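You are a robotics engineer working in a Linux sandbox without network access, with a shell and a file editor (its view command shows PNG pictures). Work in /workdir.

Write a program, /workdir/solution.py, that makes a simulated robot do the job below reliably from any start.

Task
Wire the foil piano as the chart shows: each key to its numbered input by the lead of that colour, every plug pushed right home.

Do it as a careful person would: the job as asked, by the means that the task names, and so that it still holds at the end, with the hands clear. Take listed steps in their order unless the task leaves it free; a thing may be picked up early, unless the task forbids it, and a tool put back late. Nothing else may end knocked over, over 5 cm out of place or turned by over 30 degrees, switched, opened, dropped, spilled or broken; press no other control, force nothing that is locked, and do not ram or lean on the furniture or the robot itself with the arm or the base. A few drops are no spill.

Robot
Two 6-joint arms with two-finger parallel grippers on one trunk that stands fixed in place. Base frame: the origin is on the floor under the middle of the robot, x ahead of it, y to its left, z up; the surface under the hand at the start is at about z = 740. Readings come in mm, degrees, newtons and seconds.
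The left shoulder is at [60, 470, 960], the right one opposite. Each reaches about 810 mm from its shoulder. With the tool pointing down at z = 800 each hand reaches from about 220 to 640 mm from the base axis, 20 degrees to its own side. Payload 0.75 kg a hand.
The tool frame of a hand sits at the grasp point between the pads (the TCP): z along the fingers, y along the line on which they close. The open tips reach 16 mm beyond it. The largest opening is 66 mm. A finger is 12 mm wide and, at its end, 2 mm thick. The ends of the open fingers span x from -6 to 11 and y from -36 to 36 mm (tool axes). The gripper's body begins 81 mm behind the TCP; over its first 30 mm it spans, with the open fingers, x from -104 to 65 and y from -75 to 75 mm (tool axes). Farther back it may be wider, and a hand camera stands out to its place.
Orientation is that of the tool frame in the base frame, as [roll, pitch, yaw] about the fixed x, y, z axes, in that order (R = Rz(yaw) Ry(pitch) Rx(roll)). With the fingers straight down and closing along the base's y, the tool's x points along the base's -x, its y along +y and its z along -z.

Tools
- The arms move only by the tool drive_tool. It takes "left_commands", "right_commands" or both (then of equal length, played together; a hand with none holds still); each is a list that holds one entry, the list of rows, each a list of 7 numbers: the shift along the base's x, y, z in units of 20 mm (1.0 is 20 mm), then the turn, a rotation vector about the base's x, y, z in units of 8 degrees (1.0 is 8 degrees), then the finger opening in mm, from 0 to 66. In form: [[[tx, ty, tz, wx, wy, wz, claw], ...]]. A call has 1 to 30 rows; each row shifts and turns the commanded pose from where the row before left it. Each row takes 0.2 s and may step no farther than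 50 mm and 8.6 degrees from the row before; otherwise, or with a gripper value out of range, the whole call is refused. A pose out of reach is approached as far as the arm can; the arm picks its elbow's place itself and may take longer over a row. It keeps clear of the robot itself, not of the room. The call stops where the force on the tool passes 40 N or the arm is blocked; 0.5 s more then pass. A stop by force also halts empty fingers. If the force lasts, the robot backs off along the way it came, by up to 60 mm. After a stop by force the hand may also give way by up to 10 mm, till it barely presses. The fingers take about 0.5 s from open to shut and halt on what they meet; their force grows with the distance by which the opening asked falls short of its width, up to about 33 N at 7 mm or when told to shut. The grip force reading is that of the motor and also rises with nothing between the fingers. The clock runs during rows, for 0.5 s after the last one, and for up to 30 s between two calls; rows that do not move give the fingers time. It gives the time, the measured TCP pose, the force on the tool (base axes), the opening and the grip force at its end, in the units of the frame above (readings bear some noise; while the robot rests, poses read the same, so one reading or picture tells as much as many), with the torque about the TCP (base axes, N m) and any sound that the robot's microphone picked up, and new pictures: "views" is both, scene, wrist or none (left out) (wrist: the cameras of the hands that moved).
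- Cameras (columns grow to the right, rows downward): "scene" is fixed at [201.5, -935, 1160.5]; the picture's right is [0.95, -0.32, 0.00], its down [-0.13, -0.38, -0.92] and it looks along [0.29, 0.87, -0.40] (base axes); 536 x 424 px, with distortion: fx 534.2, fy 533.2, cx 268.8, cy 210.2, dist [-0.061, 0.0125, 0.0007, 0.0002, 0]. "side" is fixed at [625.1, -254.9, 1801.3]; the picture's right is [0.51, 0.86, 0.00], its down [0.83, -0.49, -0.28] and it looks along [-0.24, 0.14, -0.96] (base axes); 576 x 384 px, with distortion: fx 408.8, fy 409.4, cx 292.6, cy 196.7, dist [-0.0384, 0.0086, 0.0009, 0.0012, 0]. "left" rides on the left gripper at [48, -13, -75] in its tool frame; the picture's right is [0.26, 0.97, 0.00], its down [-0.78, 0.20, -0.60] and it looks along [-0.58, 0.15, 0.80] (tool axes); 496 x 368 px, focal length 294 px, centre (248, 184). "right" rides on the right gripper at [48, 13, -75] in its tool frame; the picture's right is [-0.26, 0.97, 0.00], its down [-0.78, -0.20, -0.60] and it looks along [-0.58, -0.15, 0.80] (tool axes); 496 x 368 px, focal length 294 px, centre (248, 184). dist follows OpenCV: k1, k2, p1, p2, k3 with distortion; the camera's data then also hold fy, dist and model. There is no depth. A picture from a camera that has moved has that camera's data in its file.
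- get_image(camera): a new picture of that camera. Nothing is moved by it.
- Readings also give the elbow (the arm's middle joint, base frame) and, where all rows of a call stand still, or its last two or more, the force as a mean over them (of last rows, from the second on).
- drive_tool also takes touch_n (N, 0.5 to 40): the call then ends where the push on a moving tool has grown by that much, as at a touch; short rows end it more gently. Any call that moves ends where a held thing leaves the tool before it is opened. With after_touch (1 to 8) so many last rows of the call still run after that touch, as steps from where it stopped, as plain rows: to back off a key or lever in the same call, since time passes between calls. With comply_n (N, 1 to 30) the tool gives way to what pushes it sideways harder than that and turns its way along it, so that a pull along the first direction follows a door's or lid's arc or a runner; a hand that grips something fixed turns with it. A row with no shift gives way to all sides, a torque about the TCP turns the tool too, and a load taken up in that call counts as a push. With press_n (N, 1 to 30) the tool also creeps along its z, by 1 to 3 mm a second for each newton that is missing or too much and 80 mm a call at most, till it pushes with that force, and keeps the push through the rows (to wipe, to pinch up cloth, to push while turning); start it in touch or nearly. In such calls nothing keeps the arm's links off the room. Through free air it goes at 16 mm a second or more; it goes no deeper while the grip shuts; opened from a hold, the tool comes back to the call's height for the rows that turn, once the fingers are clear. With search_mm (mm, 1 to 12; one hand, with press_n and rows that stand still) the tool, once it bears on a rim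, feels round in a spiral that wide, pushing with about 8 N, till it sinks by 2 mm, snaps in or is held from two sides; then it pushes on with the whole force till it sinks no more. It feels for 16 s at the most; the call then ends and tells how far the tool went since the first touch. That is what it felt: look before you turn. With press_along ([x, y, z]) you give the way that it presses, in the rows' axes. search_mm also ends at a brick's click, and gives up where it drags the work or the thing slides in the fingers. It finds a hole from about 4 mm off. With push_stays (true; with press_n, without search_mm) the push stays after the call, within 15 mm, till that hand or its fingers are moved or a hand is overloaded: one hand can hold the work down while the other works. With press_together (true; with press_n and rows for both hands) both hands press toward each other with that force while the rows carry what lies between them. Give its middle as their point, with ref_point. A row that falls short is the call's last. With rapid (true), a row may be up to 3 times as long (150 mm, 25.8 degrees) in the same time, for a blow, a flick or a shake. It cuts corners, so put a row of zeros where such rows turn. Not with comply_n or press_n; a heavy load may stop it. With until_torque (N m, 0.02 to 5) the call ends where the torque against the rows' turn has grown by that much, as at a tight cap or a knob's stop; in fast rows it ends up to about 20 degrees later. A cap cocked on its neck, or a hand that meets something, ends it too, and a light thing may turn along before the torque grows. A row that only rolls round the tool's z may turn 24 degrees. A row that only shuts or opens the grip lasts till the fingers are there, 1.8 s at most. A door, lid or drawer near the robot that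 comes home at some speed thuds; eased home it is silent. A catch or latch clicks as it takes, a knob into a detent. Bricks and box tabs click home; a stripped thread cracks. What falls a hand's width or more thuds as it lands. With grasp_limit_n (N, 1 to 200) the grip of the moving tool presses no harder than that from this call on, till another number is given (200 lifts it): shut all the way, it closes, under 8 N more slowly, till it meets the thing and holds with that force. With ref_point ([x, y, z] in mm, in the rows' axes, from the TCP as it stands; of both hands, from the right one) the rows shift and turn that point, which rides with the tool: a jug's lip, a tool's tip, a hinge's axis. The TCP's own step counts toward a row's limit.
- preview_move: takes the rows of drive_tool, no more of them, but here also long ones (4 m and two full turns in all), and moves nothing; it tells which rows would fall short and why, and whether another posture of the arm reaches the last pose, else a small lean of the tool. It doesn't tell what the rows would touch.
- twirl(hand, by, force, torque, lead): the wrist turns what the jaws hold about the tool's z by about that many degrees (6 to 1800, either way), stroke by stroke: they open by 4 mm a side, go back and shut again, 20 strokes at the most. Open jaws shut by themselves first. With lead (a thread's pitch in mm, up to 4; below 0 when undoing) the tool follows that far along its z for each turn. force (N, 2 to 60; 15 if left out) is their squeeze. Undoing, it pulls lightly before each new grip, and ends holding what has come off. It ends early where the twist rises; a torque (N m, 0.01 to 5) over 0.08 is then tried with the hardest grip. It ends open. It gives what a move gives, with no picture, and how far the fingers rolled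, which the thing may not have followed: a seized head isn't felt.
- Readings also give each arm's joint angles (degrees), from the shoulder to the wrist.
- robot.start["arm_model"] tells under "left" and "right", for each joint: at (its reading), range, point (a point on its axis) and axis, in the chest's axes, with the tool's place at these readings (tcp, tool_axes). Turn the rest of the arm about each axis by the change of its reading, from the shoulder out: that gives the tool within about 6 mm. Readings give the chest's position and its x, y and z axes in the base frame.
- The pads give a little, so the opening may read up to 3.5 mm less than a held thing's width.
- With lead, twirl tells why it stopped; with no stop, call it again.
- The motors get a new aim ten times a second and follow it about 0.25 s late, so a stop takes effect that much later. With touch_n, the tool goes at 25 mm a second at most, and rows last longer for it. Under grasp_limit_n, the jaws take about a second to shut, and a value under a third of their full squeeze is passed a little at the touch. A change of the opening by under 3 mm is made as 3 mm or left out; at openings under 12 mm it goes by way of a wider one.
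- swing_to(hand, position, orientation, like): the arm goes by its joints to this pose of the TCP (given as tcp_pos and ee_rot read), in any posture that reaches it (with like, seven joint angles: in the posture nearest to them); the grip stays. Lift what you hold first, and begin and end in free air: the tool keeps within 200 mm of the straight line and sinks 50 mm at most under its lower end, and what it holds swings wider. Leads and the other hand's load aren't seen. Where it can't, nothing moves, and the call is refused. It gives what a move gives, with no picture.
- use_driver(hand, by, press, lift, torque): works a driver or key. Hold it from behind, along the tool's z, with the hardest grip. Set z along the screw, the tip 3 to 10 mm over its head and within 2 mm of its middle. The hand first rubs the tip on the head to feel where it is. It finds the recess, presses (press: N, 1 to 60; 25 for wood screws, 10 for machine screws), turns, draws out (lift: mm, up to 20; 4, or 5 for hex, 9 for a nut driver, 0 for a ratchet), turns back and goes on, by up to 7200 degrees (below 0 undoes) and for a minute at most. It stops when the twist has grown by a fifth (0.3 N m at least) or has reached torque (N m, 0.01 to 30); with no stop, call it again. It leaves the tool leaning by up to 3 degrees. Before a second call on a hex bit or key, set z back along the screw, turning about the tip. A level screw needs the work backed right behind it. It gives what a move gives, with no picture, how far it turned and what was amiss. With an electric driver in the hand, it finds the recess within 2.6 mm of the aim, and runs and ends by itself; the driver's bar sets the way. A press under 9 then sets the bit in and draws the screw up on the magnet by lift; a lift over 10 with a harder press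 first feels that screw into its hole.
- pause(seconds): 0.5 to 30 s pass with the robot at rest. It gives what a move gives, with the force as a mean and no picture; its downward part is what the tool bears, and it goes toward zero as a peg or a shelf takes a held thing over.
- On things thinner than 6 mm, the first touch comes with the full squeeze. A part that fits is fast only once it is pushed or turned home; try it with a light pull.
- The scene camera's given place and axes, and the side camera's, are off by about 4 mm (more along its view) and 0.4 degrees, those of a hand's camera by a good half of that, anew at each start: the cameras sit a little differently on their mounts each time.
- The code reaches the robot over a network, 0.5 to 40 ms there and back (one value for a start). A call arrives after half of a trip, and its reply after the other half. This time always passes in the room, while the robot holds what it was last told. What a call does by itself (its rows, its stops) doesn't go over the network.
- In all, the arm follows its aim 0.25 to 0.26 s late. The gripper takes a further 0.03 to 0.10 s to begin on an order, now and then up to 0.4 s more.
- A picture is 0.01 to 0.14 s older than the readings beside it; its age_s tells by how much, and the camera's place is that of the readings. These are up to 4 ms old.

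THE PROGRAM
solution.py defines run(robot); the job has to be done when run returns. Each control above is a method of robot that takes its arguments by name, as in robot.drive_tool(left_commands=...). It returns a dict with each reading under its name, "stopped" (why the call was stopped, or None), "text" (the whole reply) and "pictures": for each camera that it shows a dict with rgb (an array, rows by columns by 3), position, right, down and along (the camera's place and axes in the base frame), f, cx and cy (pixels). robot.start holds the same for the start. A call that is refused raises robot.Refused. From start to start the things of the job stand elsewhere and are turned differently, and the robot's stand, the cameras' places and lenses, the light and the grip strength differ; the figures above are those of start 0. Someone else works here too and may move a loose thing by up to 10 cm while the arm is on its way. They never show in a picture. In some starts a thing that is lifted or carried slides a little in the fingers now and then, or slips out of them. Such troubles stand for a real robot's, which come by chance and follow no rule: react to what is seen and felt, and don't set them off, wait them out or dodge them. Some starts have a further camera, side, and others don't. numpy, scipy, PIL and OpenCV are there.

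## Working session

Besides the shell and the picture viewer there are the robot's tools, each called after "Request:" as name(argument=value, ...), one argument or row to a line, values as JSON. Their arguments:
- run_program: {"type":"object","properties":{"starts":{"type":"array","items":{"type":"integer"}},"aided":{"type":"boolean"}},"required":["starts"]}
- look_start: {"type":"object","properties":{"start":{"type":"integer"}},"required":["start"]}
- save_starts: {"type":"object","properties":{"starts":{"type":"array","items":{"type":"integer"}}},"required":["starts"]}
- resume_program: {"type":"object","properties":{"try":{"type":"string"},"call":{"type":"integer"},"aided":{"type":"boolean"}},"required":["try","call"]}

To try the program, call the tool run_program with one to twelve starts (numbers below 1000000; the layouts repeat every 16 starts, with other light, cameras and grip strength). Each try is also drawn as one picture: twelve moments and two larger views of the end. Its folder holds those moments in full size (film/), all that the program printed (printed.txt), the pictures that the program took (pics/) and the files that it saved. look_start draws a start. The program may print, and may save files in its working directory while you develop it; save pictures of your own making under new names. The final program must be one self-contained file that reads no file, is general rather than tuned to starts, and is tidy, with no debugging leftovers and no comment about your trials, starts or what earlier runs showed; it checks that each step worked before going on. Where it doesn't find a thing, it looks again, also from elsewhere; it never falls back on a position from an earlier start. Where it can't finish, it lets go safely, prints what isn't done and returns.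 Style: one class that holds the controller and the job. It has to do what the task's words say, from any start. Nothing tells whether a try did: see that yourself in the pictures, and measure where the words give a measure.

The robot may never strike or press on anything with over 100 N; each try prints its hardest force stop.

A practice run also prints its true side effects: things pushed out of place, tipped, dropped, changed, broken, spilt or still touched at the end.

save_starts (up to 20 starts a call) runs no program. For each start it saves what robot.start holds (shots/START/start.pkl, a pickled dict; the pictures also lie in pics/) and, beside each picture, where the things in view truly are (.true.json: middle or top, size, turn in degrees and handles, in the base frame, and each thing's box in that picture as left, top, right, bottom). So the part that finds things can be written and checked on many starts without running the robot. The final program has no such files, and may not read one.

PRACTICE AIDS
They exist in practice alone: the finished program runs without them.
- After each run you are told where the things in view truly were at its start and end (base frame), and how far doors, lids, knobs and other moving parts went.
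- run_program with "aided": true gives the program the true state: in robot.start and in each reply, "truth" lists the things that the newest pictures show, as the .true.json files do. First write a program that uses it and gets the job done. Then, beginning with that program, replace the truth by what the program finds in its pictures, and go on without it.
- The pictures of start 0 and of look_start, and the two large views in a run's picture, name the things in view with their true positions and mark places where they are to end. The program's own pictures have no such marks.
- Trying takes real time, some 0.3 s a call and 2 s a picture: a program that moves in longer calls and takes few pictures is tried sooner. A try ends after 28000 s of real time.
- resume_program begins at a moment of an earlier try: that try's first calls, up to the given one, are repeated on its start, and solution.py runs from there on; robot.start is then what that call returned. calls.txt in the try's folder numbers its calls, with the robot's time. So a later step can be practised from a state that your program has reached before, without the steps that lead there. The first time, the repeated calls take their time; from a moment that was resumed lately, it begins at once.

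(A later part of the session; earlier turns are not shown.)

View /workdir/runs/037_start7010/film.png

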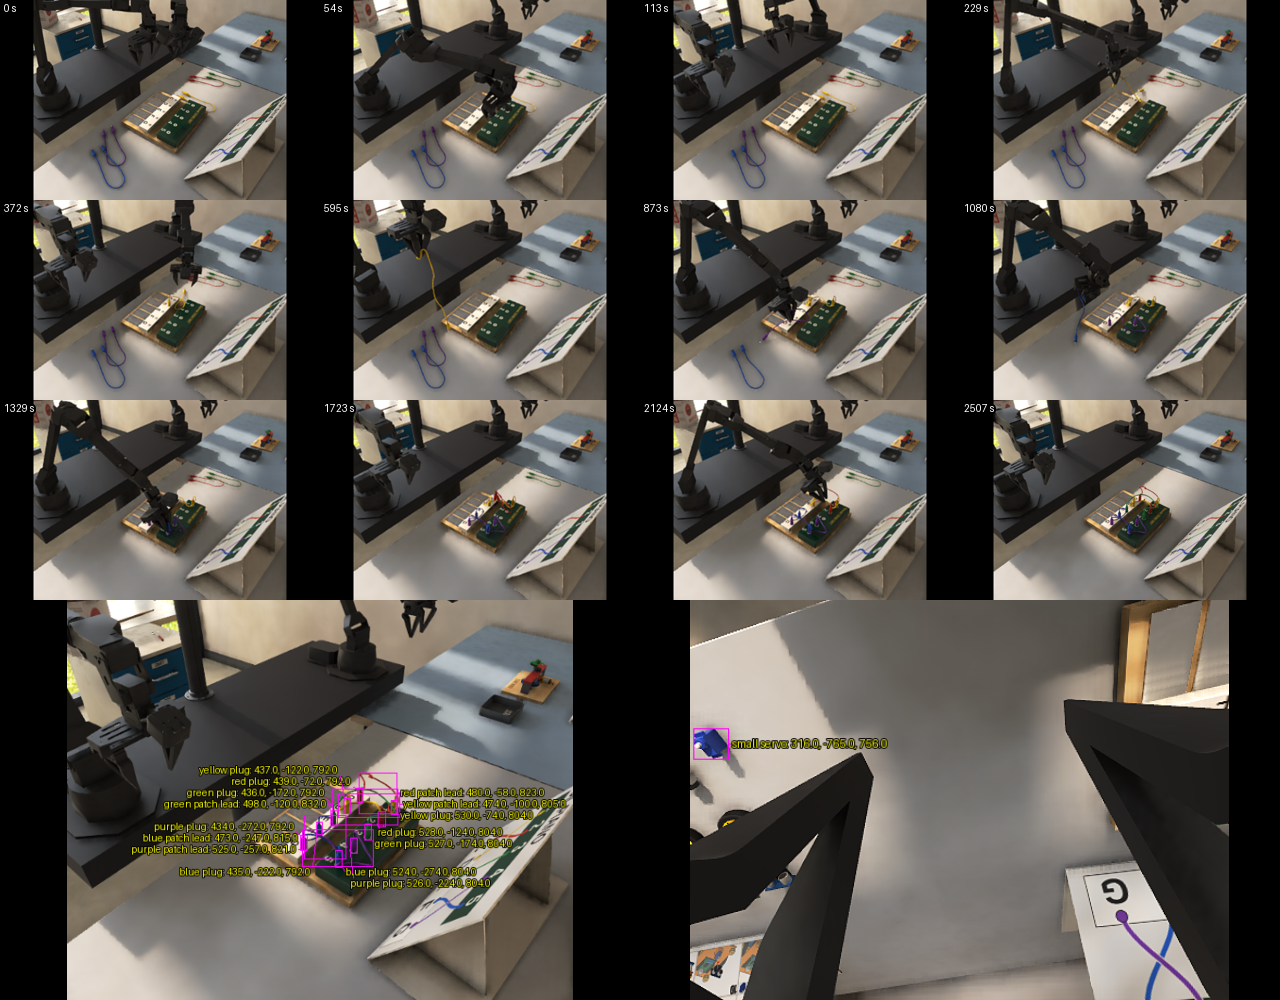

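```bash
cd /workdir && sed -n 1,800p solution.py
```

```text
"""Wires the foil piano as its chart shows.

The hands first photograph the socket rings from several sides, which tells both where the piano
stands and how each arm's readings are off. Every plug is then picked up from above, swivelled in
a light grip against the piano's front edge until its pin leads the fingers, and pushed home.

Lengths are in mm and angles in degrees. The piano's own frame has x from the keys to the inputs,
y to the left and z as in the room.
"""
import itertools
from collections import Counter
from types import SimpleNamespace

import cv2
import numpy as np
from scipy.optimize import least_squares
from scipy.spatial.transform import Rotation

SIDE = {"left": -1, "right": 1}
OTHER = {"left": "right", "right": "left"}
UP = np.array([0.0, 0.0, 1.0])
PATIENCE = 5000.0  # seconds after which no further lead is begun

# The arm: link lengths, working ranges of the joints and the play that friction leaves them.
UPPER_ARM, FOREARM, HAND = np.array([60.0, 0.0, 300.0]), 300.0, 199.7
FLANGE = np.array([[0.0, 0.0, 1.0], [0.0, 1.0, 0.0], [-1.0, 0.0, 0.0]])
JOINT_MIN = np.array([-100.0, -60.0, 30.0, -110.0, 12.0, -171.0])
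JOINT_MAX = np.array([130.0, 66.0, 168.0, 110.0, 121.0, 171.0])
JOINT_PLAY = np.array([0.22, 0.7, 0.3, 0.25, 0.25, 0.25])
JOINT_STIFFNESS = np.array([120.0, 200.0, 225.0, 55.0, 68.0, 25.0])  # N m per radian
# Usual errors of a hand: six joint offsets, then the shift and the turn of its camera on the mount.
ERROR_SPREAD = np.array([0.8, 0.6, 0.6, 2.5, 2.0, 2.5, 2.0, 2.0, 3.5, 0.2, 0.2, 0.2])
GRIPPER_HULL = np.array([[x, s * y, z] for s in (-1, 1) for x, y, z in (
    (-104, 35, -96), (-104, 35, -140), (65, 35, -81), (25, 75, -81), (-25, 75, -81),
    (40, 40, -200), (-40, 40, -200))], float)
FINGER_OUTLINE = np.array([[20, 40, -25], [10, 1, 17], [-5, 0, 16], [-13, 0, -50]], float)

# The piano: five key sockets, then five inputs, each row from left to right.
TABLE_Z, BOARD_Z, BOARD_HALF = 740.0, 758.0, 140.0
SOCKETS = np.array([[x, y, z] for x, z in ((-11.0, 780.2), (80.0, 792.0))
                    for y in (100, 50, 0, -50, -100)])
SOCKET_NAMES = "CDEFG12345"
MARKS = np.r_[SOCKETS, SOCKETS - [24, 0, 0]]  # the sockets' rings, then their printed labels
HOLE_RADIUS, RING_RADIUS = 2.4, 7.4
FLUSH = (0.6, 0.8, 1.0)  # gap under a plug that is home, as seen after one, two or three holds
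FOOT_IN_VIEW = np.array([12.0, 0.0, 72.0])  # a socket in the tool's frame while that gap is viewed

# The leads: hue and saturation, and a plug's measures from the middle of its body.
COLOURS = {"red": (1, 0.78), "yellow": (44, 0.87), "green": (135, 0.63), "blue": (222, 0.76),
           "purple": (272, 0.63)}
PLUG_RADIUS, BODY_HALF, PIN_TIP, CONE_END = 6.0, 13.5, 27.5, -23.5
PADS = np.array([3.0, 0.0, 9.5])
HIDDEN_WIDTH_ERROR = 0.9  # the pads cover a held plug's flanks, so it looks that much farther off

# The steps of a push: newtons, and how the plug is rocked forward and sideways meanwhile.
PUSHES = ((8, 0, 0), (13, 0, 0), (16, 0, 0), (17, 3, 0), (17, -3, 0), (17, 0, 2.5), (17, 0, -2.5),
          (18, 6, 0), (18, -6, 0), (20, 0, 0), (20, 3, 3), (20, 3, -3), (20, -3, -3), (20, -3, 3))
LAST_PUSHES = ((15, 0, 0), (19, 0, 0), (19, 2, 0), (19, -2, 0), (19, 0, 2), (19, 0, -2),
               (20, 0, 0))

# Points on a plug's edges: how far along it, at what radius, how far across, which way the end
# face they lie on looks (0 on a flank), 1 if they show only on a face in sight, 1 if they are
# edges of colour rather than of brightness, and their weight.
EDGES = np.array([(along, radius, side * across, *kind) for side in (-1, 1)
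                  for alongs, radius, acrosses, *kind in (
    (np.linspace(-11.5, 11.5, 9), 6.0, [6.0], 0, 0, 1, 1.0),
    ([-18.0], 3.3, [3.3], 0, 0, 1, 1.0),
    ([-21.0], 2.9, [2.9], 0, 0, 1, 1.0),
    ([20.0, 22.0, 24.0], 1.8, [1.8], 0, 0, 0, 0.5),
    ([PIN_TIP], 1.0, [0.1, 0.5], 1, 0, 0, 1.0),
    ([BODY_HALF], 6.0, [2.4, 3.0, 3.6, 4.2, 4.8], 1, 0, 1, 1.0),
    ([BODY_HALF], 6.0, [0.8, 2.2, 3.6], 1, 1, 0, 0.7),
    ([-BODY_HALF], 6.0, [4.5, 4.9, 5.3], -1, 0, 1, 1.0),
    ([-BODY_HALF], 6.0, [0.8, 2.2, 3.4, 4.4], -1, 1, 0, 0.7),
    ([-BODY_HALF], 3.8, [0.8, 2.2], -1, 1, 0, 0.5),
    ([CONE_END], 2.6, [0.5, 1.5], -1, 1, 0, 0.7)) for along in alongs for across in acrosses])


def turn(axis, degrees):
    """Rotation matrix about axis 0, 1 or 2; an array of angles gives a stack of them."""
    angle = np.radians(degrees)
    i, j = (axis + 1) % 3, (axis + 2) % 3
    matrix = np.zeros(np.shape(angle) + (3, 3))
    matrix[..., axis, axis] = 1
    matrix[..., i, i] = matrix[..., j, j] = np.cos(angle)
    matrix[..., j, i] = np.sin(angle)
    matrix[..., i, j] = -matrix[..., j, i]
    return matrix


def facing(yaw, tilt):
    """Tool axes with the camera behind the fingers, which point down and by tilt along yaw."""
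    return turn(2, yaw) @ turn(1, 180 - tilt)


def norm(vectors):
    return np.linalg.norm(vectors, axis=-1)


def unit(vectors):
    return vectors / norm(vectors)[..., None]


def bearing(vector):
    return np.degrees(np.arctan2(vector[1], vector[0]))


def wrap(degrees):
    return (degrees + 180) % 360 - 180


class PianoWirer:
    """Controller and job."""

    def __init__(self, robot):
        self.robot = robot
        self.reading = dict(robot.start)
        chest = np.round(robot.start["chest position"])
        self.shoulder = {hand: chest + robot.start["arm_model"][hand]["point"][1] for hand in SIDE}
        self.grip = {hand: 66.0 for hand in SIDE}
        self.play = {hand: np.zeros(6) for hand in SIDE}
        self.mount = {}
        for hand in SIDE:
            place, axes = self.read_pose(hand)
            eye, eye_axes = self.given_camera(robot.start["pictures"][hand])
            self.mount[hand] = axes.T @ (eye - place), axes.T @ eye_axes
        self.error = {hand: np.zeros(12) for hand in SIDE}
        self.white = {hand: np.ones(3, np.float32) for hand in SIDE}
        self.board = None  # x, y and yaw of the piano
        self.former_boards = []
        self.sightings = []  # (view, number of the piano's stand, mark, pixel)
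        self.labels = {}
        self.lying = {}  # colour: a loose plug as it was last seen
        self.caught = {}  # colour: where the cord runs under the piano
        self.filled = {}  # socket: colour of the plug in it
        self.home = set()  # sockets whose plugs were seen to be right home
        self.tried = []  # places where the present plug was missed or put down
        self.failures = Counter()  # (hand, socket): tries that came to nothing
        self.lean = 90.0  # expected angle between the held plug and the fingers
        self.heard = set()
        self.force = self.friction = np.zeros(3)

    # ---------------------------------------------------------------- kinematics

    def forward(self, hand, joints):
        """Place and axes of the TCP; joints may be a stack."""
        side, q = SIDE[hand], np.moveaxis(joints, -1, 0)
        waist = turn(2, side * q[0])
        fore = waist @ turn(1, q[1] + q[2] - 90)
        wrist = self.shoulder[hand] + waist @ turn(1, q[1]) @ UPPER_ARM + FOREARM * fore[..., 0]
        axes = fore @ turn(0, side * q[3]) @ turn(1, q[4]) @ turn(0, side * q[5]) @ FLANGE
        return wrist + HAND * axes[..., 2], axes

    def inverse(self, hand, place, axes):
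        """Joint angles for a pose; beyond its reach the arm comes out stretched."""
        side, upper = SIDE[hand], norm(UPPER_ARM)
        wrist = place - HAND * axes[:, 2] - self.shoulder[hand]
        far = min(norm(wrist), upper + FOREARM - 0.1)
        rise = np.degrees(np.arcsin(wrist[2] / norm(wrist)))
        above, below = np.degrees(np.arccos(np.clip(
            [(far ** 2 + a * a - b * b) / (2 * a * far)
             for a, b in ((upper, FOREARM), (FOREARM, upper))], -1, 1)))
        shoulder = bearing(UPPER_ARM[::2]) - rise - above
        elbow = 90 - shoulder - rise + below
        m = (turn(2, bearing(wrist)) @ turn(1, below - rise)).T @ axes @ FLANGE.T
        return np.array([side * bearing(wrist), shoulder, elbow,
                         side * bearing([-m[2, 0], m[1, 0]]),
                         bearing([m[0, 0], norm(m[1:, 0])]),
                         side * bearing([m[0, 2], m[0, 1]])])

    def read_pose(self, hand):
        angles = self.reading[hand + "_ee_rot"]
        return (np.array(self.reading[hand + "_tcp_pos"], float),
                Rotation.from_euler("xyz", angles, degrees=True).as_matrix())

    def joints(self, hand):
        """Where the joints truly are."""
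        return self.inverse(hand, *self.read_pose(hand)) + self.error[hand][:6]

    def pose(self, hand):
        return self.forward(hand, self.joints(hand))

    def to_room(self, points, board=None):
        x, y, yaw = self.board if board is None else board
        return np.asarray(points, float) @ turn(2, yaw).T + [x, y, 0]

    def to_board(self, points):
        x, y, yaw = self.board
        return (np.asarray(points, float) - [x, y, 0]) @ turn(2, yaw)

    def strain(self, hand, place, axes):
        """How awkward a pose is; infinite if it is out of reach or the gripper has no room."""
        q = self.inverse(hand, place, axes) - self.error[hand][:6]
        if (q < JOINT_MIN).any() or (q > JOINT_MAX).any():
            return np.inf
        hull = place + GRIPPER_HULL @ axes.T
        floor = np.full(len(hull), TABLE_Z + 25)
        if self.board is not None:
            x, y, z = self.to_board(hull).T
            floor[np.maximum(abs(x), abs(y)) < BOARD_HALF + 15] = BOARD_Z + 20
            floor[(x > -55) & (abs(y) < BOARD_HALF)] = 802
            floor[(x > -30) & (abs(y) < BOARD_HALF)] = 835
            floor[x > BOARD_HALF + 28 + 0.25 * (z - TABLE_Z)] = np.inf
        if (hull[:, 2] < floor).any():
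            return np.inf
        return (max(0, 50 - q[2]) / 10) ** 2 + (max(0, 30 - q[4]) / 8) ** 2 + (q[3] / 70) ** 4

    def easiest(self, hand, options):
        """The cheapest workable one of the (cost, place, axes) options as a pose, or None."""
        best, lowest = None, np.inf
        for cost, place, axes in sorted(options, key=lambda option: option[0]):
            if cost >= lowest:
                break
            cost += self.strain(hand, place, axes)
            if cost < lowest:
                best, lowest = (place, axes), cost
        return best

    # ---------------------------------------------------------------- motion

    def send(self, hand, rows, **how):
        """Plays rows of shift and turn with the present grip; returns why they were stopped."""
        for first in range(0, len(rows), 30):
            part = [[*map(float, row), self.grip[hand]] for row in rows[first:first + 30]]
            reply = self.robot.drive_tool(**{hand + "_commands": [part]}, **how)
            self.reading.update(reply)
            self.heard |= {sound for sound in ("snap", "pop") if sound in reply["text"]}
            self.force = np.array(reply.get(hand + "_mean force") or reply[hand + "_wrist_force"])
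            if reply["stopped"]:
                self.play[hand] = np.zeros(6)
                return reply["stopped"]
        return None

    def set_grip(self, hand, opening, **how):
        self.grip[hand] = float(opening)
        self.send(hand, np.zeros((3, 6)), **how)

    def follow(self, hand, poses, step=30.0, **how):
        """Moves straight from pose to pose, taking up the joints' play wherever they reverse."""
        q, play, offset = self.joints(hand), self.play[hand], self.error[hand][:6]
        q[5] += 360 * round((self.reading[hand + "_joint angles"][6] - q[5]) / 360)
        aims = [q - offset + JOINT_PLAY * play]
        for end, end_axes in poses:
            start, axes = self.forward(hand, q)
            roll, last = q[5], self.inverse(hand, end, end_axes)
            last[5] = wrap(last[5] - offset[5]) + offset[5]
            count = int(np.ceil(max(norm(end - start) / step, abs(last - q).sum() / 9, 1)))
            for share in np.arange(1, count + 1) / count:
                along = unit(axes[:, 2] + share * (end_axes[:, 2] - axes[:, 2]))
                goal = self.inverse(hand, start + share * (end - start),
                                    np.stack([along, along, along], 1))
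                goal[5] = roll + share * (last[5] - roll)
                play = np.clip(play + (goal - q) / 0.06, -1, 1)
                q = goal
                aims.append(q - offset + JOINT_PLAY * play)
        self.play[hand] = play
        return self.send(hand, self.rows_through(hand, np.array(aims), "touch_n" not in how), **how)

    def rows_through(self, hand, joints, rest=True):
        """Rows that lead from one set of joint angles to the next, then give the arm time."""
        places, axes = self.forward(hand, joints)
        turns = Rotation.from_matrix(axes[1:] @ axes[:-1].transpose(0, 2, 1)).as_rotvec(True)
        rows = []
        for shift, spin in zip(np.diff(places, axis=0), turns):
            parts = int(max(norm(shift) / 48, norm(spin) / 8.4)) + 1
            rows += [np.r_[shift / 20, spin / 8] / parts] * parts
        return rows + [np.zeros(6)] * 3 * rest

    def bear(self, hand, tip, axes, force):
        """Turns the tool to axes about a point of it and makes that point meet this force.

        The soft joints are each sent ahead by what the lacking force will bend them.
        """
        q = self.joints(hand)
        places, turned = self.forward(hand, q + np.eye(7, 6, -1) * 0.01)
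        tips = places + turned @ tip
        levers = (tips[1:] - tips[0]) / np.radians(10)
        ahead = wrap(self.inverse(hand, tips[0] - axes @ tip, axes) - q)
        ahead -= np.degrees(levers @ ((force - self.force) * [0.8, 0.8, 1]) / JOINT_STIFFNESS)
        self.play[hand] = np.zeros(6)
        self.send(hand, self.rows_through(hand, np.linspace(q, q + ahead, 4)))

    def settle(self, hand, place, axes, within=1.0):
        """Corrects the pose until the TCP is that near; returns whether it got there."""
        for _ in range(5):
            now, now_axes = self.pose(hand)
            askew = np.degrees(Rotation.from_matrix(now_axes.T @ axes).magnitude())
            if norm(place - now) <= within and askew <= 1.5 * within:
                return True
            if self.follow(hand, [(place, axes if askew > within else now_axes)]):
                return False
        return norm(place - self.pose(hand)[0]) <= 3 * within

    def travel(self, hand, place, axes, height=None, **how):
        """Goes to a pose by way of a height that clears whatever stands in between."""
        now, now_axes = self.pose(hand)
        if height is None:
            line = self.to_board(np.linspace(now, place, 12)) if self.board is not None else None
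            crossing = line is None or ((line[:, 0] > -90) & (abs(line[:, 1]) < 175)).any()
            height = 880 if crossing else 820
        poses = [(point + UP * (height - point[2]), turned)
                 for point, turned in ((now, now_axes), (place, axes)) if point[2] < height]
< truncated lines 303-529 >
....array(self.former_boards + [self.board])
        data = [[np.array(column) for column in zip(*(
            (view.joints, stand, MARKS[mark], (pixel - view.centre) / view.focal)
            for view, stand, mark, pixel in self.sightings if view.hand == hand))]
            for hand in SIDE]

        def misfit(x):
            poses = x[24:].reshape(-1, 3)
            parts = [x[:24] / spread, ((poses - boards) / [100, 100, 5]).ravel()]
            for hand, error, columns in zip(SIDE, (x[:12], x[12:24]), data):
                if columns:
                    joints, stands, marks, rays = columns
                    eyes, axes = self.eye_in_room(hand, joints, error)
                    points = np.einsum("nij,nj->ni", turn(2, poses[stands, 2]), marks)
                    points[:, :2] += poses[stands, :2]
                    seen = np.einsum("ni,nij->nj", points - eyes, axes)
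                    off = (seen[:, :2] / seen[:, 2:] - rays).ravel() / 0.002
                    parts.append(off / (1 + off ** 2) ** 0.25)
            return np.concatenate(parts)

        x = least_squares(misfit, np.r_[self.error["left"], self.error["right"], boards.ravel()],
                          x_scale="jac", max_nfev=30).x
        self.error, self.board = dict(zip(SIDE, (x[:12], x[12:24]))), x[-3:]
        self.former_boards = list(x[24:-3].reshape(-1, 3))
        for view, *_ in self.sightings:
            view.eye = self.eye_in_room(view.hand, view.joints)

    def note(self, view, found):
        """Takes the {mark: pixel} of one picture into the calibration."""
        stand = len(self.former_boards)
        self.sightings = [sighting for sighting in self.sightings if sighting[0] is not view]
        self.sightings += [(view, stand, mark, pixel) for mark, pixel in found.items()]
        self.calibrate()

    def sight(self, view, reach):
        """{mark: pixel} of the marks that are seen within reach of their places and agree."""
        found = {}
        for mark, point in enumerate(self.to_room(MARKS)):
            if mark in self.filled or norm(point - view.eye[0]) > 400:
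                continue
            if mark < len(SOCKETS):
                seen = self.rings(view, point, reach, 0.4 if reach < 12 else 0.8)
            else:
                seen = self.label(view, mark, reach) if mark in self.labels else []
            for pixel, at in seen[:1]:
                found[mark] = pixel, at - point
        shift = np.median([off for _, off in found.values()], axis=0) if found else None
        return {mark: pixel for mark, (pixel, off) in found.items()
                if norm(off - shift) < 1.5 + reach / 3}

    def track(self, view):
        """Fits the piano's pose to the marks near their places; returns whether there are any."""
        found = self.sight(view, 8)
        if not found:
            return False
        marks, pixels, before = MARKS[list(found)], np.array(list(found.values())), self.board

        def misfit(x):
            """Unknowns: the change of the piano's pose and the error in the camera's height."""
            eye = view.eye[0] + x[3] * UP, view.eye[1]
            off = self.project(view, self.to_room(marks, before + x[:3]), eye) - pixels
            return np.r_[off.ravel() / 0.7, x / [4, 4, 1, 0.8]]

        x = least_squares(misfit, np.zeros(4), loss="soft_l1").x
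        self.board = before + x[:3]
        return True

    def locate(self, view):
        """Like track, but also finds a piano that has been moved a good way."""
        ways = self.match_marks(view, self.to_room([30, 0, 0]))
        if len(ways) == 1 and len(ways[0][1]) > max(3, len(self.sight(view, 8)) + 1):
            self.board = ways[0][0]
        return self.track(view)

    def find_piano(self, hand):
        """Looks round until the marks in one picture fit the piano in only one way."""
        if self.board is None:
            spots = [np.array([x, y, 780.0]) for y in (-70, 70, -210, 210) for x in (440, 350, 530)]
        else:
            spots = [self.to_room([x, y, 780]) for y in (0, -90, 90) for x in (0, -90, 80)]
        for spot in spots:
            for distance in (300, 270, 330):
                view = self.look(hand, spot, distance, yaw=0, tilt=0, lead=15)
                ways = self.match_marks(view, spot) if view else []
                if not ways or len(ways[0][1]) < 3:
                    break
                board, hits = ways[0]
                if len(ways) == 1 and len(hits) >= (4 if self.labels else 6):
                    self.former_boards += [self.board] if self.labels else []
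                    self.board = board
                    self.note(view, hits)
                    return True
                middle = np.mean([board for board, _ in ways], axis=0)
                spot = self.to_room(SOCKETS[2], middle)
        return False

    def calibrate_hand(self, hand):
        """Photographs the sockets with the wrist turned every way."""
        side, views = SIDE[hand], []
        for yaw, tilt, distance, across in (
                (10, 10, 260, 0), (-25, -5, 200, -50), (-60, 15, 190, -60), (15, -25, 190, -60),
                (35, 30, 150, 0), (75, 20, 170, -30), (110, -15, 180, -60), (160, -20, 190, -60),
                (180, 15, 170, -70), (90, 5, 150, -100), (70, 0, 240, -40)):
            target = self.to_room([25, across * side, 785])
            view = self.look(hand, target, distance, yaw=yaw * side, tilt=tilt, lead=22)
            if view:
                views.append(view)
                ways = self.match_marks(view, target)
                if len(ways) == 1 and len(ways[0][1]) >= 6:
                    self.note(view, ways[0][1])
        if not any(view.hand == hand for view, *_ in self.sightings) and not self.find_piano(hand):
            return False
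        for reach in (16, 3):
            used = 0
            for view in views:
                view.eye = self.eye_in_room(hand, view.joints)
                found = self.sight(view, reach)
                self.note(view, found if len(found) >= 3 else {})
                used += len(found) >= 3
        faces = [self.sample(view.rgb, self.project(view, self.to_room(SOCKETS[k] + [0, y, 0])))
                 for view, _, k, _ in self.sightings if view.hand == hand and k < 5
                 for y in (-14, 14)]
        shades = [face / face.mean() for face in faces if 40 < face.max() < 250]
        if shades:
            self.white[hand] = np.median(shades, axis=0).astype(np.float32)
        return used >= 4 and abs(self.error[hand] / ERROR_SPREAD).max() < 4.5

    def get_bearings(self):
        """Finds the piano and calibrates both hands on it; starts over if that doesn't add up."""
        for _ in range(3):
            self.error = {hand: np.zeros(12) for hand in SIDE}
            self.board, self.former_boards, self.sightings = None, [], []
            if ((self.find_piano("right") or self.find_piano("left"))
                    and self.calibrate_hand("right") and self.calibrate_hand("left")):
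                self.learn_labels()
                return True
        return False

    def check_piano(self, hand):
        """Makes sure that the piano is where it is believed to be."""
        view = self.look(hand, self.to_room([10, -40 * SIDE[hand], 785]), 250, tilt=5, lead=18)
        if not (view and self.locate(view)):
            self.find_piano(hand) or self.find_piano(OTHER[hand])

    # ---------------------------------------------------------------- the chart

    def chart_in(self, view, askew):
        """The lines of a chart turned by about askew as {colour: (key, input)}, or None."""
        heights, lefts = np.arange(770.0, 1010, 1.5), np.arange(330.0, -330, -1.5)
        plane = np.stack(np.meshgrid(0.0, lefts, heights, indexing="ij"), -1)[0].transpose(1, 0, 2)
        pixels = self.project(view, self.to_room(plane @ turn(2, askew).T + [240, 0, 0]))
        chroma = self.chroma(view) * self.clear(view)
        chroma = self.sample(np.dstack([chroma.real, chroma.imag]), pixels) @ [1, 1j]
        tracks = np.full((len(heights), len(COLOURS)), np.nan)
        misses = abs(wrap([[[hue]] for hue, _ in COLOURS.values()] - np.angle(chroma, True)))
        for index, miss in enumerate(misses):
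            mask = np.uint8((abs(chroma) > 0.27) & (miss < 28) & (miss == misses.min(0)))
            mask -= cv2.morphologyEx(mask, cv2.MORPH_OPEN, np.ones((1, 15)))
            _, labels, stats, _ = cv2.connectedComponentsWithStats(mask)
            mask &= (stats[:, cv2.CC_STAT_HEIGHT] > 15)[labels]
            for row, line in enumerate(mask):
                columns = np.flatnonzero(line)
                if len(columns) and np.ptp(columns) < 15:
                    tracks[row, index] = columns.mean()
        gaps = np.diff(np.sort(tracks, axis=1), axis=1)
        even = np.flatnonzero((gaps.min(1) > 20) & (gaps.min(1) > 0.55 * gaps.max(1)))
        if len(even) < 6 or even[-2] - even[1] < 1.3 * gaps[even].mean():
            return None
        keys, inputs = (np.argsort(np.argsort(tracks[row])) for row in even[[1, -2]])
        return {colour: (int(k), 5 + int(i)) for colour, k, i in zip(COLOURS, keys, inputs)}

    def read_chart(self):
        """Looks at the chart from place after place until two pictures agree."""
        readings = []
        for distance, hand, y in itertools.product((480, 400, 560), ("left", "right"),
                                                   (0, 50, -50, 110, -110)):
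            view = self.look(hand, self.to_room([250, y, 860]), distance,
                             yaw=self.board[2], tilt=12, lead=52)
            tries = (self.chart_in(view, askew) for askew in (0, 15, -15, 30, -30) if view)
            wiring = next(filter(None, tries), None)
            if wiring and wiring in readings:
                return wiring
            readings.append(wiring)
        return None

    # ---------------------------------------------------------------- the plugs

    def shot(self, view, eye, colour, clear, sunk=False):
        """What fitting a plug needs of a picture; the pin of a sunk plug is out of sight."""
        layers = [self.tint(view, colour), cv2.GaussianBlur(view.gray, (0, 0), 0.5), clear]
        return SimpleNamespace(view=view, eye=eye, layers=np.dstack(layers),
                               counted=EDGES[:, 0] <= (BODY_HALF if sunk else PIN_TIP))

    def edges(self, shot, middle, pin):
        """Pixels, outward normals and weights of a plug's EDGES; middle and pin may be stacks."""
        ahead = ((shot.eye[0] - middle) * pin).sum(-1, keepdims=True)
        toward = shot.eye[0] - middle - ahead * pin
        frame = np.stack([pin, np.cross(pin, unit(toward)), unit(toward)], -2)
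        along, radius, across, face, inner, _, weight = EDGES.T
        sight = (ahead - along) * face / norm(toward)[..., None]
        depth = np.where(face == 0, radius ** 2 / norm(toward)[..., None],
                         np.sqrt(radius ** 2 - across ** 2) * np.where(sight > 9 * inner, -1, 1))
        local = np.stack(np.broadcast_arrays(along, across, depth), -1)
        tangent = np.where(face[:, None] == 0, [1.0, 0, 0], np.cross([1.0, 0, 0], local))
        outward = np.stack([face, np.sign(across) * (face == 0), 0 * face], -1)
        pixels, onward, outward = (
            self.project(shot.view, middle[..., None, :] + (local + 0.1 * more) @ frame, shot.eye)
            for more in (0, tangent, outward))
        normals = unit(onward - pixels)[..., ::-1] * [1, -1]
        normals *= np.sign(((outward - pixels) * normals).sum(-1, keepdims=True))
        shown = shot.counted * np.clip(np.where(inner, 4 * sight - 0.3, 1), 0, 1)
        return pixels, normals, weight * shown

    def contrast(self, shot, pixels, normals, steps):
        """How steeply the picture changes across each edge at these steps along its normal."""
        inside, outside = (
            self.sample(shot.layers, pixels[..., None, :] + (steps + side)[:, None]
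                        * normals[..., None, :]) for side in (-0.9, 0.9))
        level = np.maximum(inside, outside).max(-2, keepdims=True) + 12
        tint, gray, _ = np.moveaxis((inside - outside) / level, -1, 0)
        return np.where(EDGES[:, 5:6], tint, abs(gray)), inside[..., len(steps) // 2, 2] > 0.9

    def fit_plug(self, shot, shape, start, spread, reaches):
        """Fits a plug to the edges in a shot; returns the unknowns and the fit's quality.

        shape turns the unknowns, expected within spread of start, into middle and pin direction.
        The quality is the share of edges found, less if the pin's end shows the cone's colour.
        """
        x = np.array(start, float)
        for reach in reaches:
            pixels, normals, weights = self.edges(shot, *shape(x))
            steps = np.arange(-reach, reach + 0.1, 0.2)
            fall, shown = self.contrast(shot, pixels, normals, steps)
            best = (fall * np.exp(-(steps / reach) ** 2 / 2)).argmax(1)
            found = pixels + steps[best, None] * normals
            trust = np.clip(fall[np.arange(len(best)), best] / 0.12 - 0.4, 0, 1) * shown

            def offsets(x):
                return ((self.edges(shot, *shape(x))[0] - found) * normals).sum(1)

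            def misfit(x):
                off = offsets(x) / (0.2 + reach / 5)
                return np.r_[np.sqrt(weights) * trust * off / np.sqrt(1 + (off / 2) ** 2),
                             (x - start) / spread]

            x = least_squares(misfit, x, x_scale=spread, max_nfev=8).x
        outline = weights * EDGES[:, 5]
        hit = (abs(offsets(x)) < 1.1) & (trust > 0.4)
        quality = outline @ hit / max(outline @ shown, 0.6 * outline.sum())
        middle, pin = shape(x)
        axis = middle + np.linspace([-23, -8, 19], [-18, 8, 26], 6)[..., None] * pin
        cone, body, metal = self.sample(
            shot.layers[..., 0], self.project(shot.view, axis, shot.eye)).mean(0)
        return x, quality * np.clip(0.8 + 0.8 * (cone - metal) / (body + 1), 0, 1)

    def ground(self, point):
        """Height of the table or the piano under a point."""
        x, y, _ = self.to_board(point)
        if abs(y) < 127 and (-45 < x < 2 or 45 < x < 134):
            return SOCKETS[0 if x < 0 else 5, 2]
        return BOARD_Z if max(abs(x), abs(y)) < BOARD_HALF else TABLE_Z

    def table_shot(self, view, colour):
        """A shot for fit_plug with the plugs that are already in their sockets blanked out."""
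        clear = self.clear(view)
        for socket, owner in self.filled.items():
            if owner == colour:
                foot = self.to_room(SOCKETS[socket])
                ends = np.int32(self.project(view, np.array([foot, foot + 38 * UP])))
                width = min(200, int(18 * view.focal / norm(foot + 20 * UP - view.eye[0])))
                cv2.line(clear, tuple(ends[0]), tuple(ends[1]), 0, width)
        return self.shot(view, view.eye, colour, clear)
```

```bash
cd /workdir && sed -n 800,1200p solution.py
```

```text
        return self.shot(view, view.eye, colour, clear)

    @staticmethod
    def lying_shape(x):
        return x[:3], turn(2, x[3]) @ turn(1, x[4])[:, 0]

    def refine(self, shot, middle, yaw):
        """The lying plug that fits a shot best near this guess, either way round."""
        spread = np.array([6, 6, 4, 15, 8])
        fits = (self.fit_plug(shot, self.lying_shape, np.r_[middle, way, 0], spread, reaches)
                for way in (yaw, yaw + 180) for reaches in ((6, 3.5, 2), (3, 2, 2)))
        x, quality = max(fits, key=lambda fit: fit[1])
        middle, pin = self.lying_shape(x)
        return SimpleNamespace(middle=middle, pin=pin, quality=quality)

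    def foot(self, view, socket):
        """A filled socket's middle as the ring in front of its plug tells it, or None if hidden."""
        middle, key = self.to_room(SOCKETS[socket]), socket < 5
        ways = turn(2, bearing(view.eye[0] - middle) + np.arange(-90, 91, 7.5))[..., 0]
        shifts = np.arange(-2.4, 2.5, 0.15)
        places = middle + list(itertools.product(shifts, shifts, [0]))
        layers = np.float32(np.dstack([view.gray, abs(self.chroma(view))]))
        inside, outside = (self.sample(layers, self.project(view, places[:, None] + radius * ways))
                           for radius in ((7.1, 8.3) if key else (7.6, 8.8)))
        step = (inside - outside)[..., 0] / (inside + outside + 10)[..., 0] * (-2.5 if key else 1)
        score = (step * np.clip(3 - inside[..., 1] / 0.15, 0, 1)).mean(1)
        return places[score.argmax()] if score.max() > 0.27 else None

    def gap(self, view, socket, foot=None):
        """How far the plug stands out of a filled socket, or None if the picture doesn't tell.

        Without the foot that the same picture shows, the measure is a rough one.
        """
        shot = self.shot(view, view.eye, self.filled[socket], self.clear(view), sunk=True)
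        foot, doubt = (self.to_room(SOCKETS[socket]), 0.5) if foot is None else (foot, 0.15)

        def shape(x):
            pin = turn(0, x[3]) @ turn(1, x[4]) @ -UP
            return foot + x[:3] - BODY_HALF * pin, pin

        spread = np.array([doubt, doubt, 4, 2, 2])
        x, quality = max((self.fit_plug(shot, shape, [0, 0, gap, 0, 0], spread, (4, 2.5, 1.5))
                          for gap in (0, 4, 8)), key=lambda fit: fit[1])
        return x[2] if quality > 0.7 else None

    def emptied(self, view, socket):
        """Whether a filled socket is seen to be empty after all, which is then noted."""
        for pixel, _ in self.rings(view, self.to_room(SOCKETS[socket]), 3, 0.4)[:1]:
            if self.sample(self.likeness(view, self.filled[socket]), pixel[None])[0] < 0.3:
                self.forget(socket)
        return socket not in self.filled

    def forget(self, socket):
        del self.filled[socket]
        self.home.discard(socket)

    def plugs_in(self, view, colour):
        """The loose plugs of a colour in a picture, clearest first."""
        shot, cell = self.table_shot(view, colour), 1.25
        level = TABLE_Z + PLUG_RADIUS + 4
        middle = self.on_level(view, view.centre * [1, 0.65], level)
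        half = min(260.0, 0.9 * (view.eye[0][2] - level) + 40)
        limit = {"yellow": 0.62, "green": 0.62}.get(colour, 0.5)
        clear = shot.layers[..., 2]
        mask = clear * np.clip((self.likeness(view, colour) - limit) / 0.2 + 0.5, 0, 1)
        image, points = self.from_above(view, mask, middle, half, cell)
        if cv2.blur(image, (7, 7)).max() < 0.5:
            return []
        steps = np.arange(-24, 25) * cell
        grid = np.stack(np.meshgrid(steps, steps, indexing="ij"), -1)
        yaws, scores = range(0, 360, 15), []
        for yaw in yaws:
            along, across = np.moveaxis(grid @ turn(2, yaw)[:2, :2], -1, 0)
            across = abs(across)
            zones = ((1.0, (abs(along) < 13) & (across < 5.5)),
                     (0.2, (abs(along + 21) < 6) & (across < 2.5)),
                     (-0.7, (abs(along + 4) < 20) & (abs(across - 11) < 2.5)),
                     (-0.5, (abs(along - 22) < 4) & (across < 7)))
            kernel = sum(weight * zone / zone.sum() for weight, zone in zones)
            scores.append(cv2.filter2D(image, -1, kernel))
        score, plugs = np.max(scores, axis=0), []
        peaks = np.argwhere((score > 0.5) & (score == cv2.dilate(score, np.ones((15, 15)))))
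        for i, j in sorted(peaks, key=lambda at: -score[tuple(at)])[:4]:
            pixel = self.project(view, points[i, j])
            for z in (SOCKETS[5, 2], SOCKETS[0, 2], BOARD_Z, TABLE_Z):
                guess = self.on_level(view, pixel, z + PLUG_RADIUS)
                if self.ground(guess) >= z:
                    break
            x, y, _ = self.to_board(guess)
            if x > 200 or abs(y) > 600:
                continue
            plug = self.refine(shot, guess, yaws[np.argmax([layer[i, j] for layer in scores])])
            body = np.array([plug.middle + along * plug.pin + across * np.cross(plug.pin, UP)
                             for along in range(-10, 11, 2) for across in (-3, 0, 3)])
            filled, shown = (self.sample(layer, self.project(view, body)).sum()
                             for layer in (mask, clear))
            plug.quality *= min(1, filled / (0.9 * shown + 0.1))
            if plug.quality > 0.6 and all(norm(plug.middle - p.middle) > 10 for p in plugs):
                plugs.append(plug)
        return sorted(plugs, key=lambda plug: -plug.quality)

    # ---------------------------------------------------------------- fetching a plug

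    def look_down(self, point, distance, yaw=None, tilt=-12):
        """A picture of a place on the table by the nearer hand that can take one."""
        for hand in sorted(SIDE, key=lambda hand: norm(point - self.shoulder[hand])):
            view = self.look(hand, point, distance, yaw=yaw, tilt=tilt, lead=17)
            if view:
                return view
        return None

    def survey(self):
        """Notes where the leads lie on either side of the piano, and which run under its edge."""
        for y, x in ((240, -110), (240, 20), (400, 20), (400, -100),
                     (-240, -110), (-240, 20), (-360, 20), (-360, -100)):
            view = self.look_down(self.to_room([x, y, TABLE_Z]), 280)
            edge = self.to_room([[along, np.sign(y) * (BOARD_HALF + 6), TABLE_Z + 3]
                                 for along in np.arange(-BOARD_HALF, BOARD_HALF, 2)])
            for colour in COLOURS if view else ():
                cord = self.sample(self.likeness(view, colour), self.project(view, edge)) > 0.6
                if cord.any():
                    self.caught[colour] = edge[cord].mean(0)
                for plug in self.plugs_in(view, colour):
                    known = self.lying.get(colour)
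                    if known is None or plug.quality > known.quality:
                        self.lying[colour] = plug

    def anchor(self, colour):
        """Where the first plug of a lead is plugged in, or None."""
        return next((self.to_room(SOCKETS[socket]) for socket, owner in self.filled.items()
                     if owner == colour), None)

    def loose_plugs(self, colour):
        """Yields picture by picture the loose plugs of a colour, from where one was last seen."""
        spots = [self.to_room([x, y, TABLE_Z]) for x in (-100, -190, 0, 100)
                 for y in (0, 190, -190, 350, -350, 510, -510)]
        last = self.lying[colour].middle if colour in self.lying else spots[0]
        spots.sort(key=lambda spot: norm(spot - last))
        anchor, rounds = self.anchor(colour), ((260, None), (200, 50), (200, -50))
        if anchor is not None:
            spots, rounds = [spot for spot in spots if norm(spot - anchor) < 280], rounds[:1]
        for distance, yaw in rounds:
            for spot in [last] + spots:
                view = self.look_down(spot, distance, yaw=yaw)
                yield self.plugs_in(view, colour) if view else []

    def grasp_pose(self, hand, middle, pin):
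        """The pose that takes a lying plug across, with its pin on the camera's side."""
        options = []
        for askew, tilt in itertools.product((0, -5, 5, -10, 10), (0, -8, 8, 16, 24)):
            axes = facing(bearing(-pin) + askew, tilt)
            options.append(((askew / 3) ** 2 + (tilt / 4) ** 2,
                            middle - 3.5 * pin - axes @ PADS, axes))
        return self.easiest(hand, options)

    def examine(self, hand, colour, plug):
        """Brings the fingers over a plug and measures it from there; None if it isn't there."""
        self.park(OTHER[hand])
        self.grip[hand] = 66.0
        for _ in range(3):
            pose = self.grasp_pose(hand, plug.middle, plug.pin)
            if pose is None:
                return plug
            place = pose[0] + UP * max(45, self.top_near(pose[0]) + 30 - pose[0][2])
            self.travel(hand, place, pose[1], None if norm(place - self.pose(hand)[0]) > 60 else 0)
            seen = self.plugs_in(self.snap(hand), colour)
            if not seen:
                return None
            before, plug = plug, min(seen, key=lambda other: norm(other.middle - plug.middle))
            if norm(plug.middle - before.middle) < 12 and plug.pin @ before.pin > 0.95:
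                break
        self.lying[colour] = plug
        return plug

    def lower(self, hand, place, axes, force):
        """Goes down gently to a pose; returns how far above it a touch has ended the way."""
        for _ in range(4):
            before = self.pose(hand)[0]
            self.follow(hand, [(place, axes)], 4, touch_n=force)
            now = self.pose(hand)[0]
            if norm(now - before) < 2.5 or now[2] - place[2] < 4:
                break
        return now[2] - place[2]

    def pick(self, hand, plug):
        """Takes a plug from above and lifts it.

        Where a finger lands on something the hand steps aside, and at last rakes the plug outward.
        """
        place, axes = self.grasp_pose(hand, plug.middle, plug.pin)
        raised = plug.middle[2] - self.ground(plug.middle) - PLUG_RADIUS
        sink = raised + 1.5 if raised < 5 else 1.5
        outward = axes[:, 1] * np.sign(axes[:2, 1] @ (place[:2] - self.board[:2]))
        self.lean = bearing((plug.pin @ axes)[::-2])
        self.grip[hand] = 23.0
        for aside in (0, 4, -4, 9):
            above = place + aside * outward + 23 * UP
            short = self.lower(hand, above + 5 * UP, axes, 8)
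            if short < 6:
                self.settle(hand, above, axes, 1.0)
                short = self.lower(hand, place + aside * outward - sink * UP, axes, 5)
                down = short < 6 + max(sink, 1.5)
                if not down and aside > 4:
                    self.follow(hand, [(self.pose(hand)[0] + 12 * outward - 3 * UP, axes)], 3)
                if down or aside > 4:
                    self.set_grip(hand, 0, grasp_limit_n=200)
                    break
            self.follow(hand, [(self.pose(hand)[0] + 12 * UP, axes)])
        if not self.holding(hand):
            self.tried.append(plug.middle)
            self.set_grip(hand, 23)
        self.follow(hand, [(self.pose(hand)[0] + 50 * UP, axes)], 10)

    def holding(self, hand):
        return self.grip[hand] == 0 and 8 < self.reading[hand + "_opening"] < 13

    def held_plug(self, hand, colour, sunk=False):
        """The plug in the fingers, in the tool's frame; lean is its angle to their direction."""
        if not self.holding(hand):
            return None
        view = self.snap(hand)
        shot = self.shot(view, self.eye_on_tool(hand), colour,
                         np.ones(view.rgb.shape[:2], np.float32), sunk)
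        ray = unit(PADS - shot.eye[0])
        upward = unit(np.cross([0, 1, 0], ray))
        frame = np.array([upward, np.cross(ray, upward), ray])

        def shape(x):
            """Unknowns: shift up and across the picture and into it, roll and pitch of the pin."""
            pin = turn(2, x[..., 3]) @ turn(1, x[..., 4]) @ UP @ frame
            return PADS + x[..., :3] @ frame, pin

        def scores(guesses, weights=1.0):
            middle, pin = shape(guesses)
            pixels, normals, weight = self.edges(shot, middle, pin)
            fall = self.contrast(shot, pixels, normals, np.zeros(1))[0][..., 0]
            off_pads = norm(np.cross(middle - PADS, pin))
            return (((np.tanh(fall / 0.25) - 0.2) * weight * weights).sum(1)
                    - (pin[:, 1] / 0.06) ** 2 - 2 * np.log1p((off_pads / 2) ** 2))

        def best_of(guesses, weights=1.0):
            parts = np.array_split(guesses, len(guesses) // 300 + 1)
            return guesses[np.argmax(np.concatenate([scores(part, weights) for part in parts]))]

        def grid(centre, *steps):
            return centre + np.array(list(itertools.product(
                *(np.arange(-count, count + 1) * step for count, step in steps))))

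        flanks = best_of(grid([0, 0, 0, 0, 90], (1, 5), (8, 0.3), (0, 0), (14, 0.8), (2, 24)),
                         EDGES[:, 3] == 0)
        plugs = []
        for pitch in range(20, 160, 14):
            guesses = grid([-3, flanks[1], 0, flanks[3], pitch],
                           (30, 0.5), (0, 0), (1, 3), (0, 0), (1, 5))
            guesses[:, 1] += (guesses[:, 0] - flanks[0]) * np.tan(np.radians(flanks[3]))
            guess = best_of(grid(best_of(guesses), (1, 0.25), (1, 0.2), (2, 1), (1, 0.6), (1, 2)))
            x, quality = self.fit_plug(shot, shape, guess, np.array([1, 1, 1, 2, 5]), (1.6, 1.2))
            middle, pin = shape(x - [0, 0, HIDDEN_WIDTH_ERROR, 0, 0])
            lean = bearing(pin[::-2])
            score = scores(x[None])[0] - np.log1p(((lean - self.lean) / 15) ** 2)
            plugs.append(SimpleNamespace(middle=middle, pin=pin, tip=middle + PIN_TIP * pin,
                                         lean=lean, quality=quality, score=score, view=view))
        plug = max(plugs, key=lambda plug: plug.score)
        if plug.quality < 0.55:
            return None
        self.lean = plug.lean
        return plug

    def draw_out(self, hand, point):
        """Draws the held lead up and away from where its cord is caught under the board."""
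        inward = self.board[2] - 90 * np.sign(self.to_board(point)[1])
        pose = self.easiest(hand, [
            ((askew / 20) ** 2 + (slant / 45 - 1) ** 2 * 9 + (tilt / 15 + 2) ** 2,
             point + 250 * turn(2, inward + askew) @ turn(1, -slant) @ UP,
             facing(inward + askew, tilt))
            for askew in range(-60, 61, 15) for slant in (45, 30, 15) for tilt in (-30, -15, 0)])
        if pose:
            place, axes = pose
            self.follow(hand, [(point + 0.65 * (place - point), axes)])
            self.follow(hand, [(place, axes)], 10)

    def hoist(self, hand, point, yaw=None, anchor=None):
        """Holds the plug so high over a point that its cord hangs free or is nearly taut.

        If the cord pulls on the way, the hand gives it some slack and stays there.
        """
        yaw = bearing(-self.pose(hand)[1][:, 0]) if yaw is None else yaw
        options = []
        for more, tilt, height in itertools.product(range(-180, 180, 30), (0, 15, -15, 30),
                                                    range(380, 220, -30)):
            place = np.r_[point[:2], TABLE_Z + height] - turn(2, yaw + more) @ [35, 0, 0]
            if anchor is None or norm(place - anchor) < 300:
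                options.append(((more / 90) ** 2 + abs(tilt) / 30 + (380 - height) / 15,
                                place, facing(yaw + more, tilt)))
        pose = self.easiest(hand, options)
        start = self.pose(hand)[0]
        if pose and not self.travel(hand, *pose, 920, touch_n=7):
            place, axes = self.pose(hand)
            self.follow(hand, [(place + 30 * unit(start - place), axes)])

    def lay_out(self, hand, colour):
        """Leaves the held lead's other plug beside the piano, where the cord won't fling it."""
        y = self.to_board(self.pose(hand)[0])[1]
        side = np.sign(y) if abs(y) > BOARD_HALF else -SIDE[hand]
        spot = self.to_room([-65, side * (BOARD_HALF + 75), TABLE_Z])
        self.hoist(hand, spot)
        self.lying[colour] = SimpleNamespace(middle=spot, pin=UP)

    def resting_pose(self, hand, taker, colour):
        """The pose that lays the held plug flat and in line with its cord, in reach of taker."""
        anchor, now = self.anchor(colour), self.pose(hand)[0]
        source = self.lying[colour].middle if anchor is None else anchor
        others = self.tried + [plug.middle - back * plug.pin for other, plug in self.lying.items()
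                               if other not in self.filled.values() for back in (0, 60, 120)]
        spots = list(itertools.product(range(-125, 0, 30), (-180, 180, -205, 205, -230, 230)))
        spots += itertools.product((-110, -85), range(-100, 101, 25))
        flat, options = np.clip(self.lean - 90, -28, 16), []
        for x, y in spots:
            middle = self.to_room([x, y, 0])
            middle[2] = self.ground(middle) + PLUG_RADIUS
            cost = (norm(middle - now) / 150 + 2 * (abs(y) < BOARD_HALF)
                    + max(0, norm(middle - source) - 240) / 5
                    + sum(max(0, 60 - norm(middle - other)) for other in others) / 20)
            beyond = middle + 25 * unit(middle + HAND * UP - self.shoulder[taker])
            for askew, tilt in itertools.product(range(-60, 61, 20), {flat, flat / 2}):
                yaw = bearing(source - middle) + askew
                axes, plumb = facing(yaw, tilt), facing(yaw, 0)
                place = middle + abs(tilt) / 8 * UP - axes @ PADS
                if self.strain(hand, place, axes) < np.inf:
                    risk = min(3, self.strain(taker, beyond - plumb @ PADS, plumb)) + sum(
                        4 for way in facing(yaw + np.array([0, -35, 35]), 0)
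                        if self.grasp_pose(taker, beyond, way[:, 0]) is None)
                    crooked = (askew / 40) ** 2 + abs(tilt - flat) / 5
                    options.append((cost + risk + crooked, place, axes))
        return self.easiest(hand, options)

    def let_go(self, hand):
        """Opens the fingers and draws them back."""
        self.set_grip(hand, 24, grasp_limit_n=200)
        place, axes = self.pose(hand)
        self.follow(hand, [(place - 50 * axes[:, 2] + 6 * UP, axes)], 12)

    def lay_down(self, hand, taker, colour):
        """Puts the held plug down for taker to pick up, or else where it is."""
        place, axes = (self.resting_pose(hand, taker, colour)
                       or (self.pose(hand)[0] * [1, 1, 0] + TABLE_Z * UP, facing(0, 0)))
        self.travel(hand, np.r_[place[:2], 830], axes, 860)
        self.lower(hand, place + 14 * UP, axes, 4)
        self.set_grip(hand, 0, grasp_limit_n=4)
        self.lower(hand, place, axes, 4)
        self.let_go(hand)
        self.lying[colour] = SimpleNamespace(middle=place, pin=axes[:, 0])
        self.tried.append(place)

    # ---------------------------------------------------------------- swivel

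    def swivel_pose(self, spot, length, slant, tilt, gap=0.0):
        """The pose that has the pin's tip at the piano's front edge, slant off the vertical."""
        y, askew = spot
        yaw = self.board[2] + 180 + askew
        pads = self.to_room([-BOARD_HALF - gap, y, TABLE_Z + 9]) + length * (
            turn(2, yaw) @ turn(1, slant) @ UP)
        axes = facing(yaw, tilt)
        return pads - axes @ PADS, axes

    def swivel_spot(self, hand, socket):
        """The handiest (place along the front edge, yaw against it), or None if there is none."""
        def cost(spot):
            return abs(spot[0] - SOCKETS[socket, 1]) / 100 + (spot[1] / 10) ** 2 + sum(
                self.strain(hand, *self.swivel_pose(spot, 29, slant, tilt))
                for slant, tilt in ((52, 38), (-8, 30)))
        spot = min(itertools.product(range(-120, 121, 20), range(-40, 41, 10)), key=cost)
        return spot if cost(spot) < np.inf else None

    def swivel(self, hand, held, spot, lean, margin):
        """Pushes the pin against the front edge in a light grip until the plug has that lean."""
        length = (held.tip - PADS) @ held.pin
        widest = max(min(held.lean + 20, 92), min(held.lean, 102))
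        start, end = np.array([widest - 38, 38, 3]), np.array([lean - 30, 30, 2])
        place, axes = self.swivel_pose(spot, length, *start[:2], margin)
        away = turn(2, self.board[2]) @ [-1, 0, 0]
        if not self.travel(hand, place + 28 * UP, axes):
            return
        self.settle(hand, place + 18 * UP, axes, 1.5)
        short = self.lower(hand, place, axes, 5)
        if short < 6:
            self.set_grip(hand, 0, grasp_limit_n=3)
            self.follow(hand, [self.swivel_pose(spot, length, *stage)
                               for stage in np.linspace(start, end, 7)], 2.5)
            self.settle(hand, *self.swivel_pose(spot, length, *end), 2.5)
            self.set_grip(hand, 0, grasp_limit_n=200)
            self.lean = lean
        place, axes = self.pose(hand)
        self.follow(hand, [(place + 18 * away + 4 * UP, axes), (place + 18 * away + 50 * UP, axes)])

    # ---------------------------------------------------------------- pushing home

    def plug_pose(self, socket, tip, pin, yaw, above=0.0):
        """The pose that holds a plug upright with its tip that far above a socket."""
        lean, skew = bearing(pin[[2, 0]]), np.degrees(np.arcsin(pin[1]))
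        axes = turn(2, yaw) @ turn(1, 180) @ turn(0, skew) @ turn(1, -lean)
```

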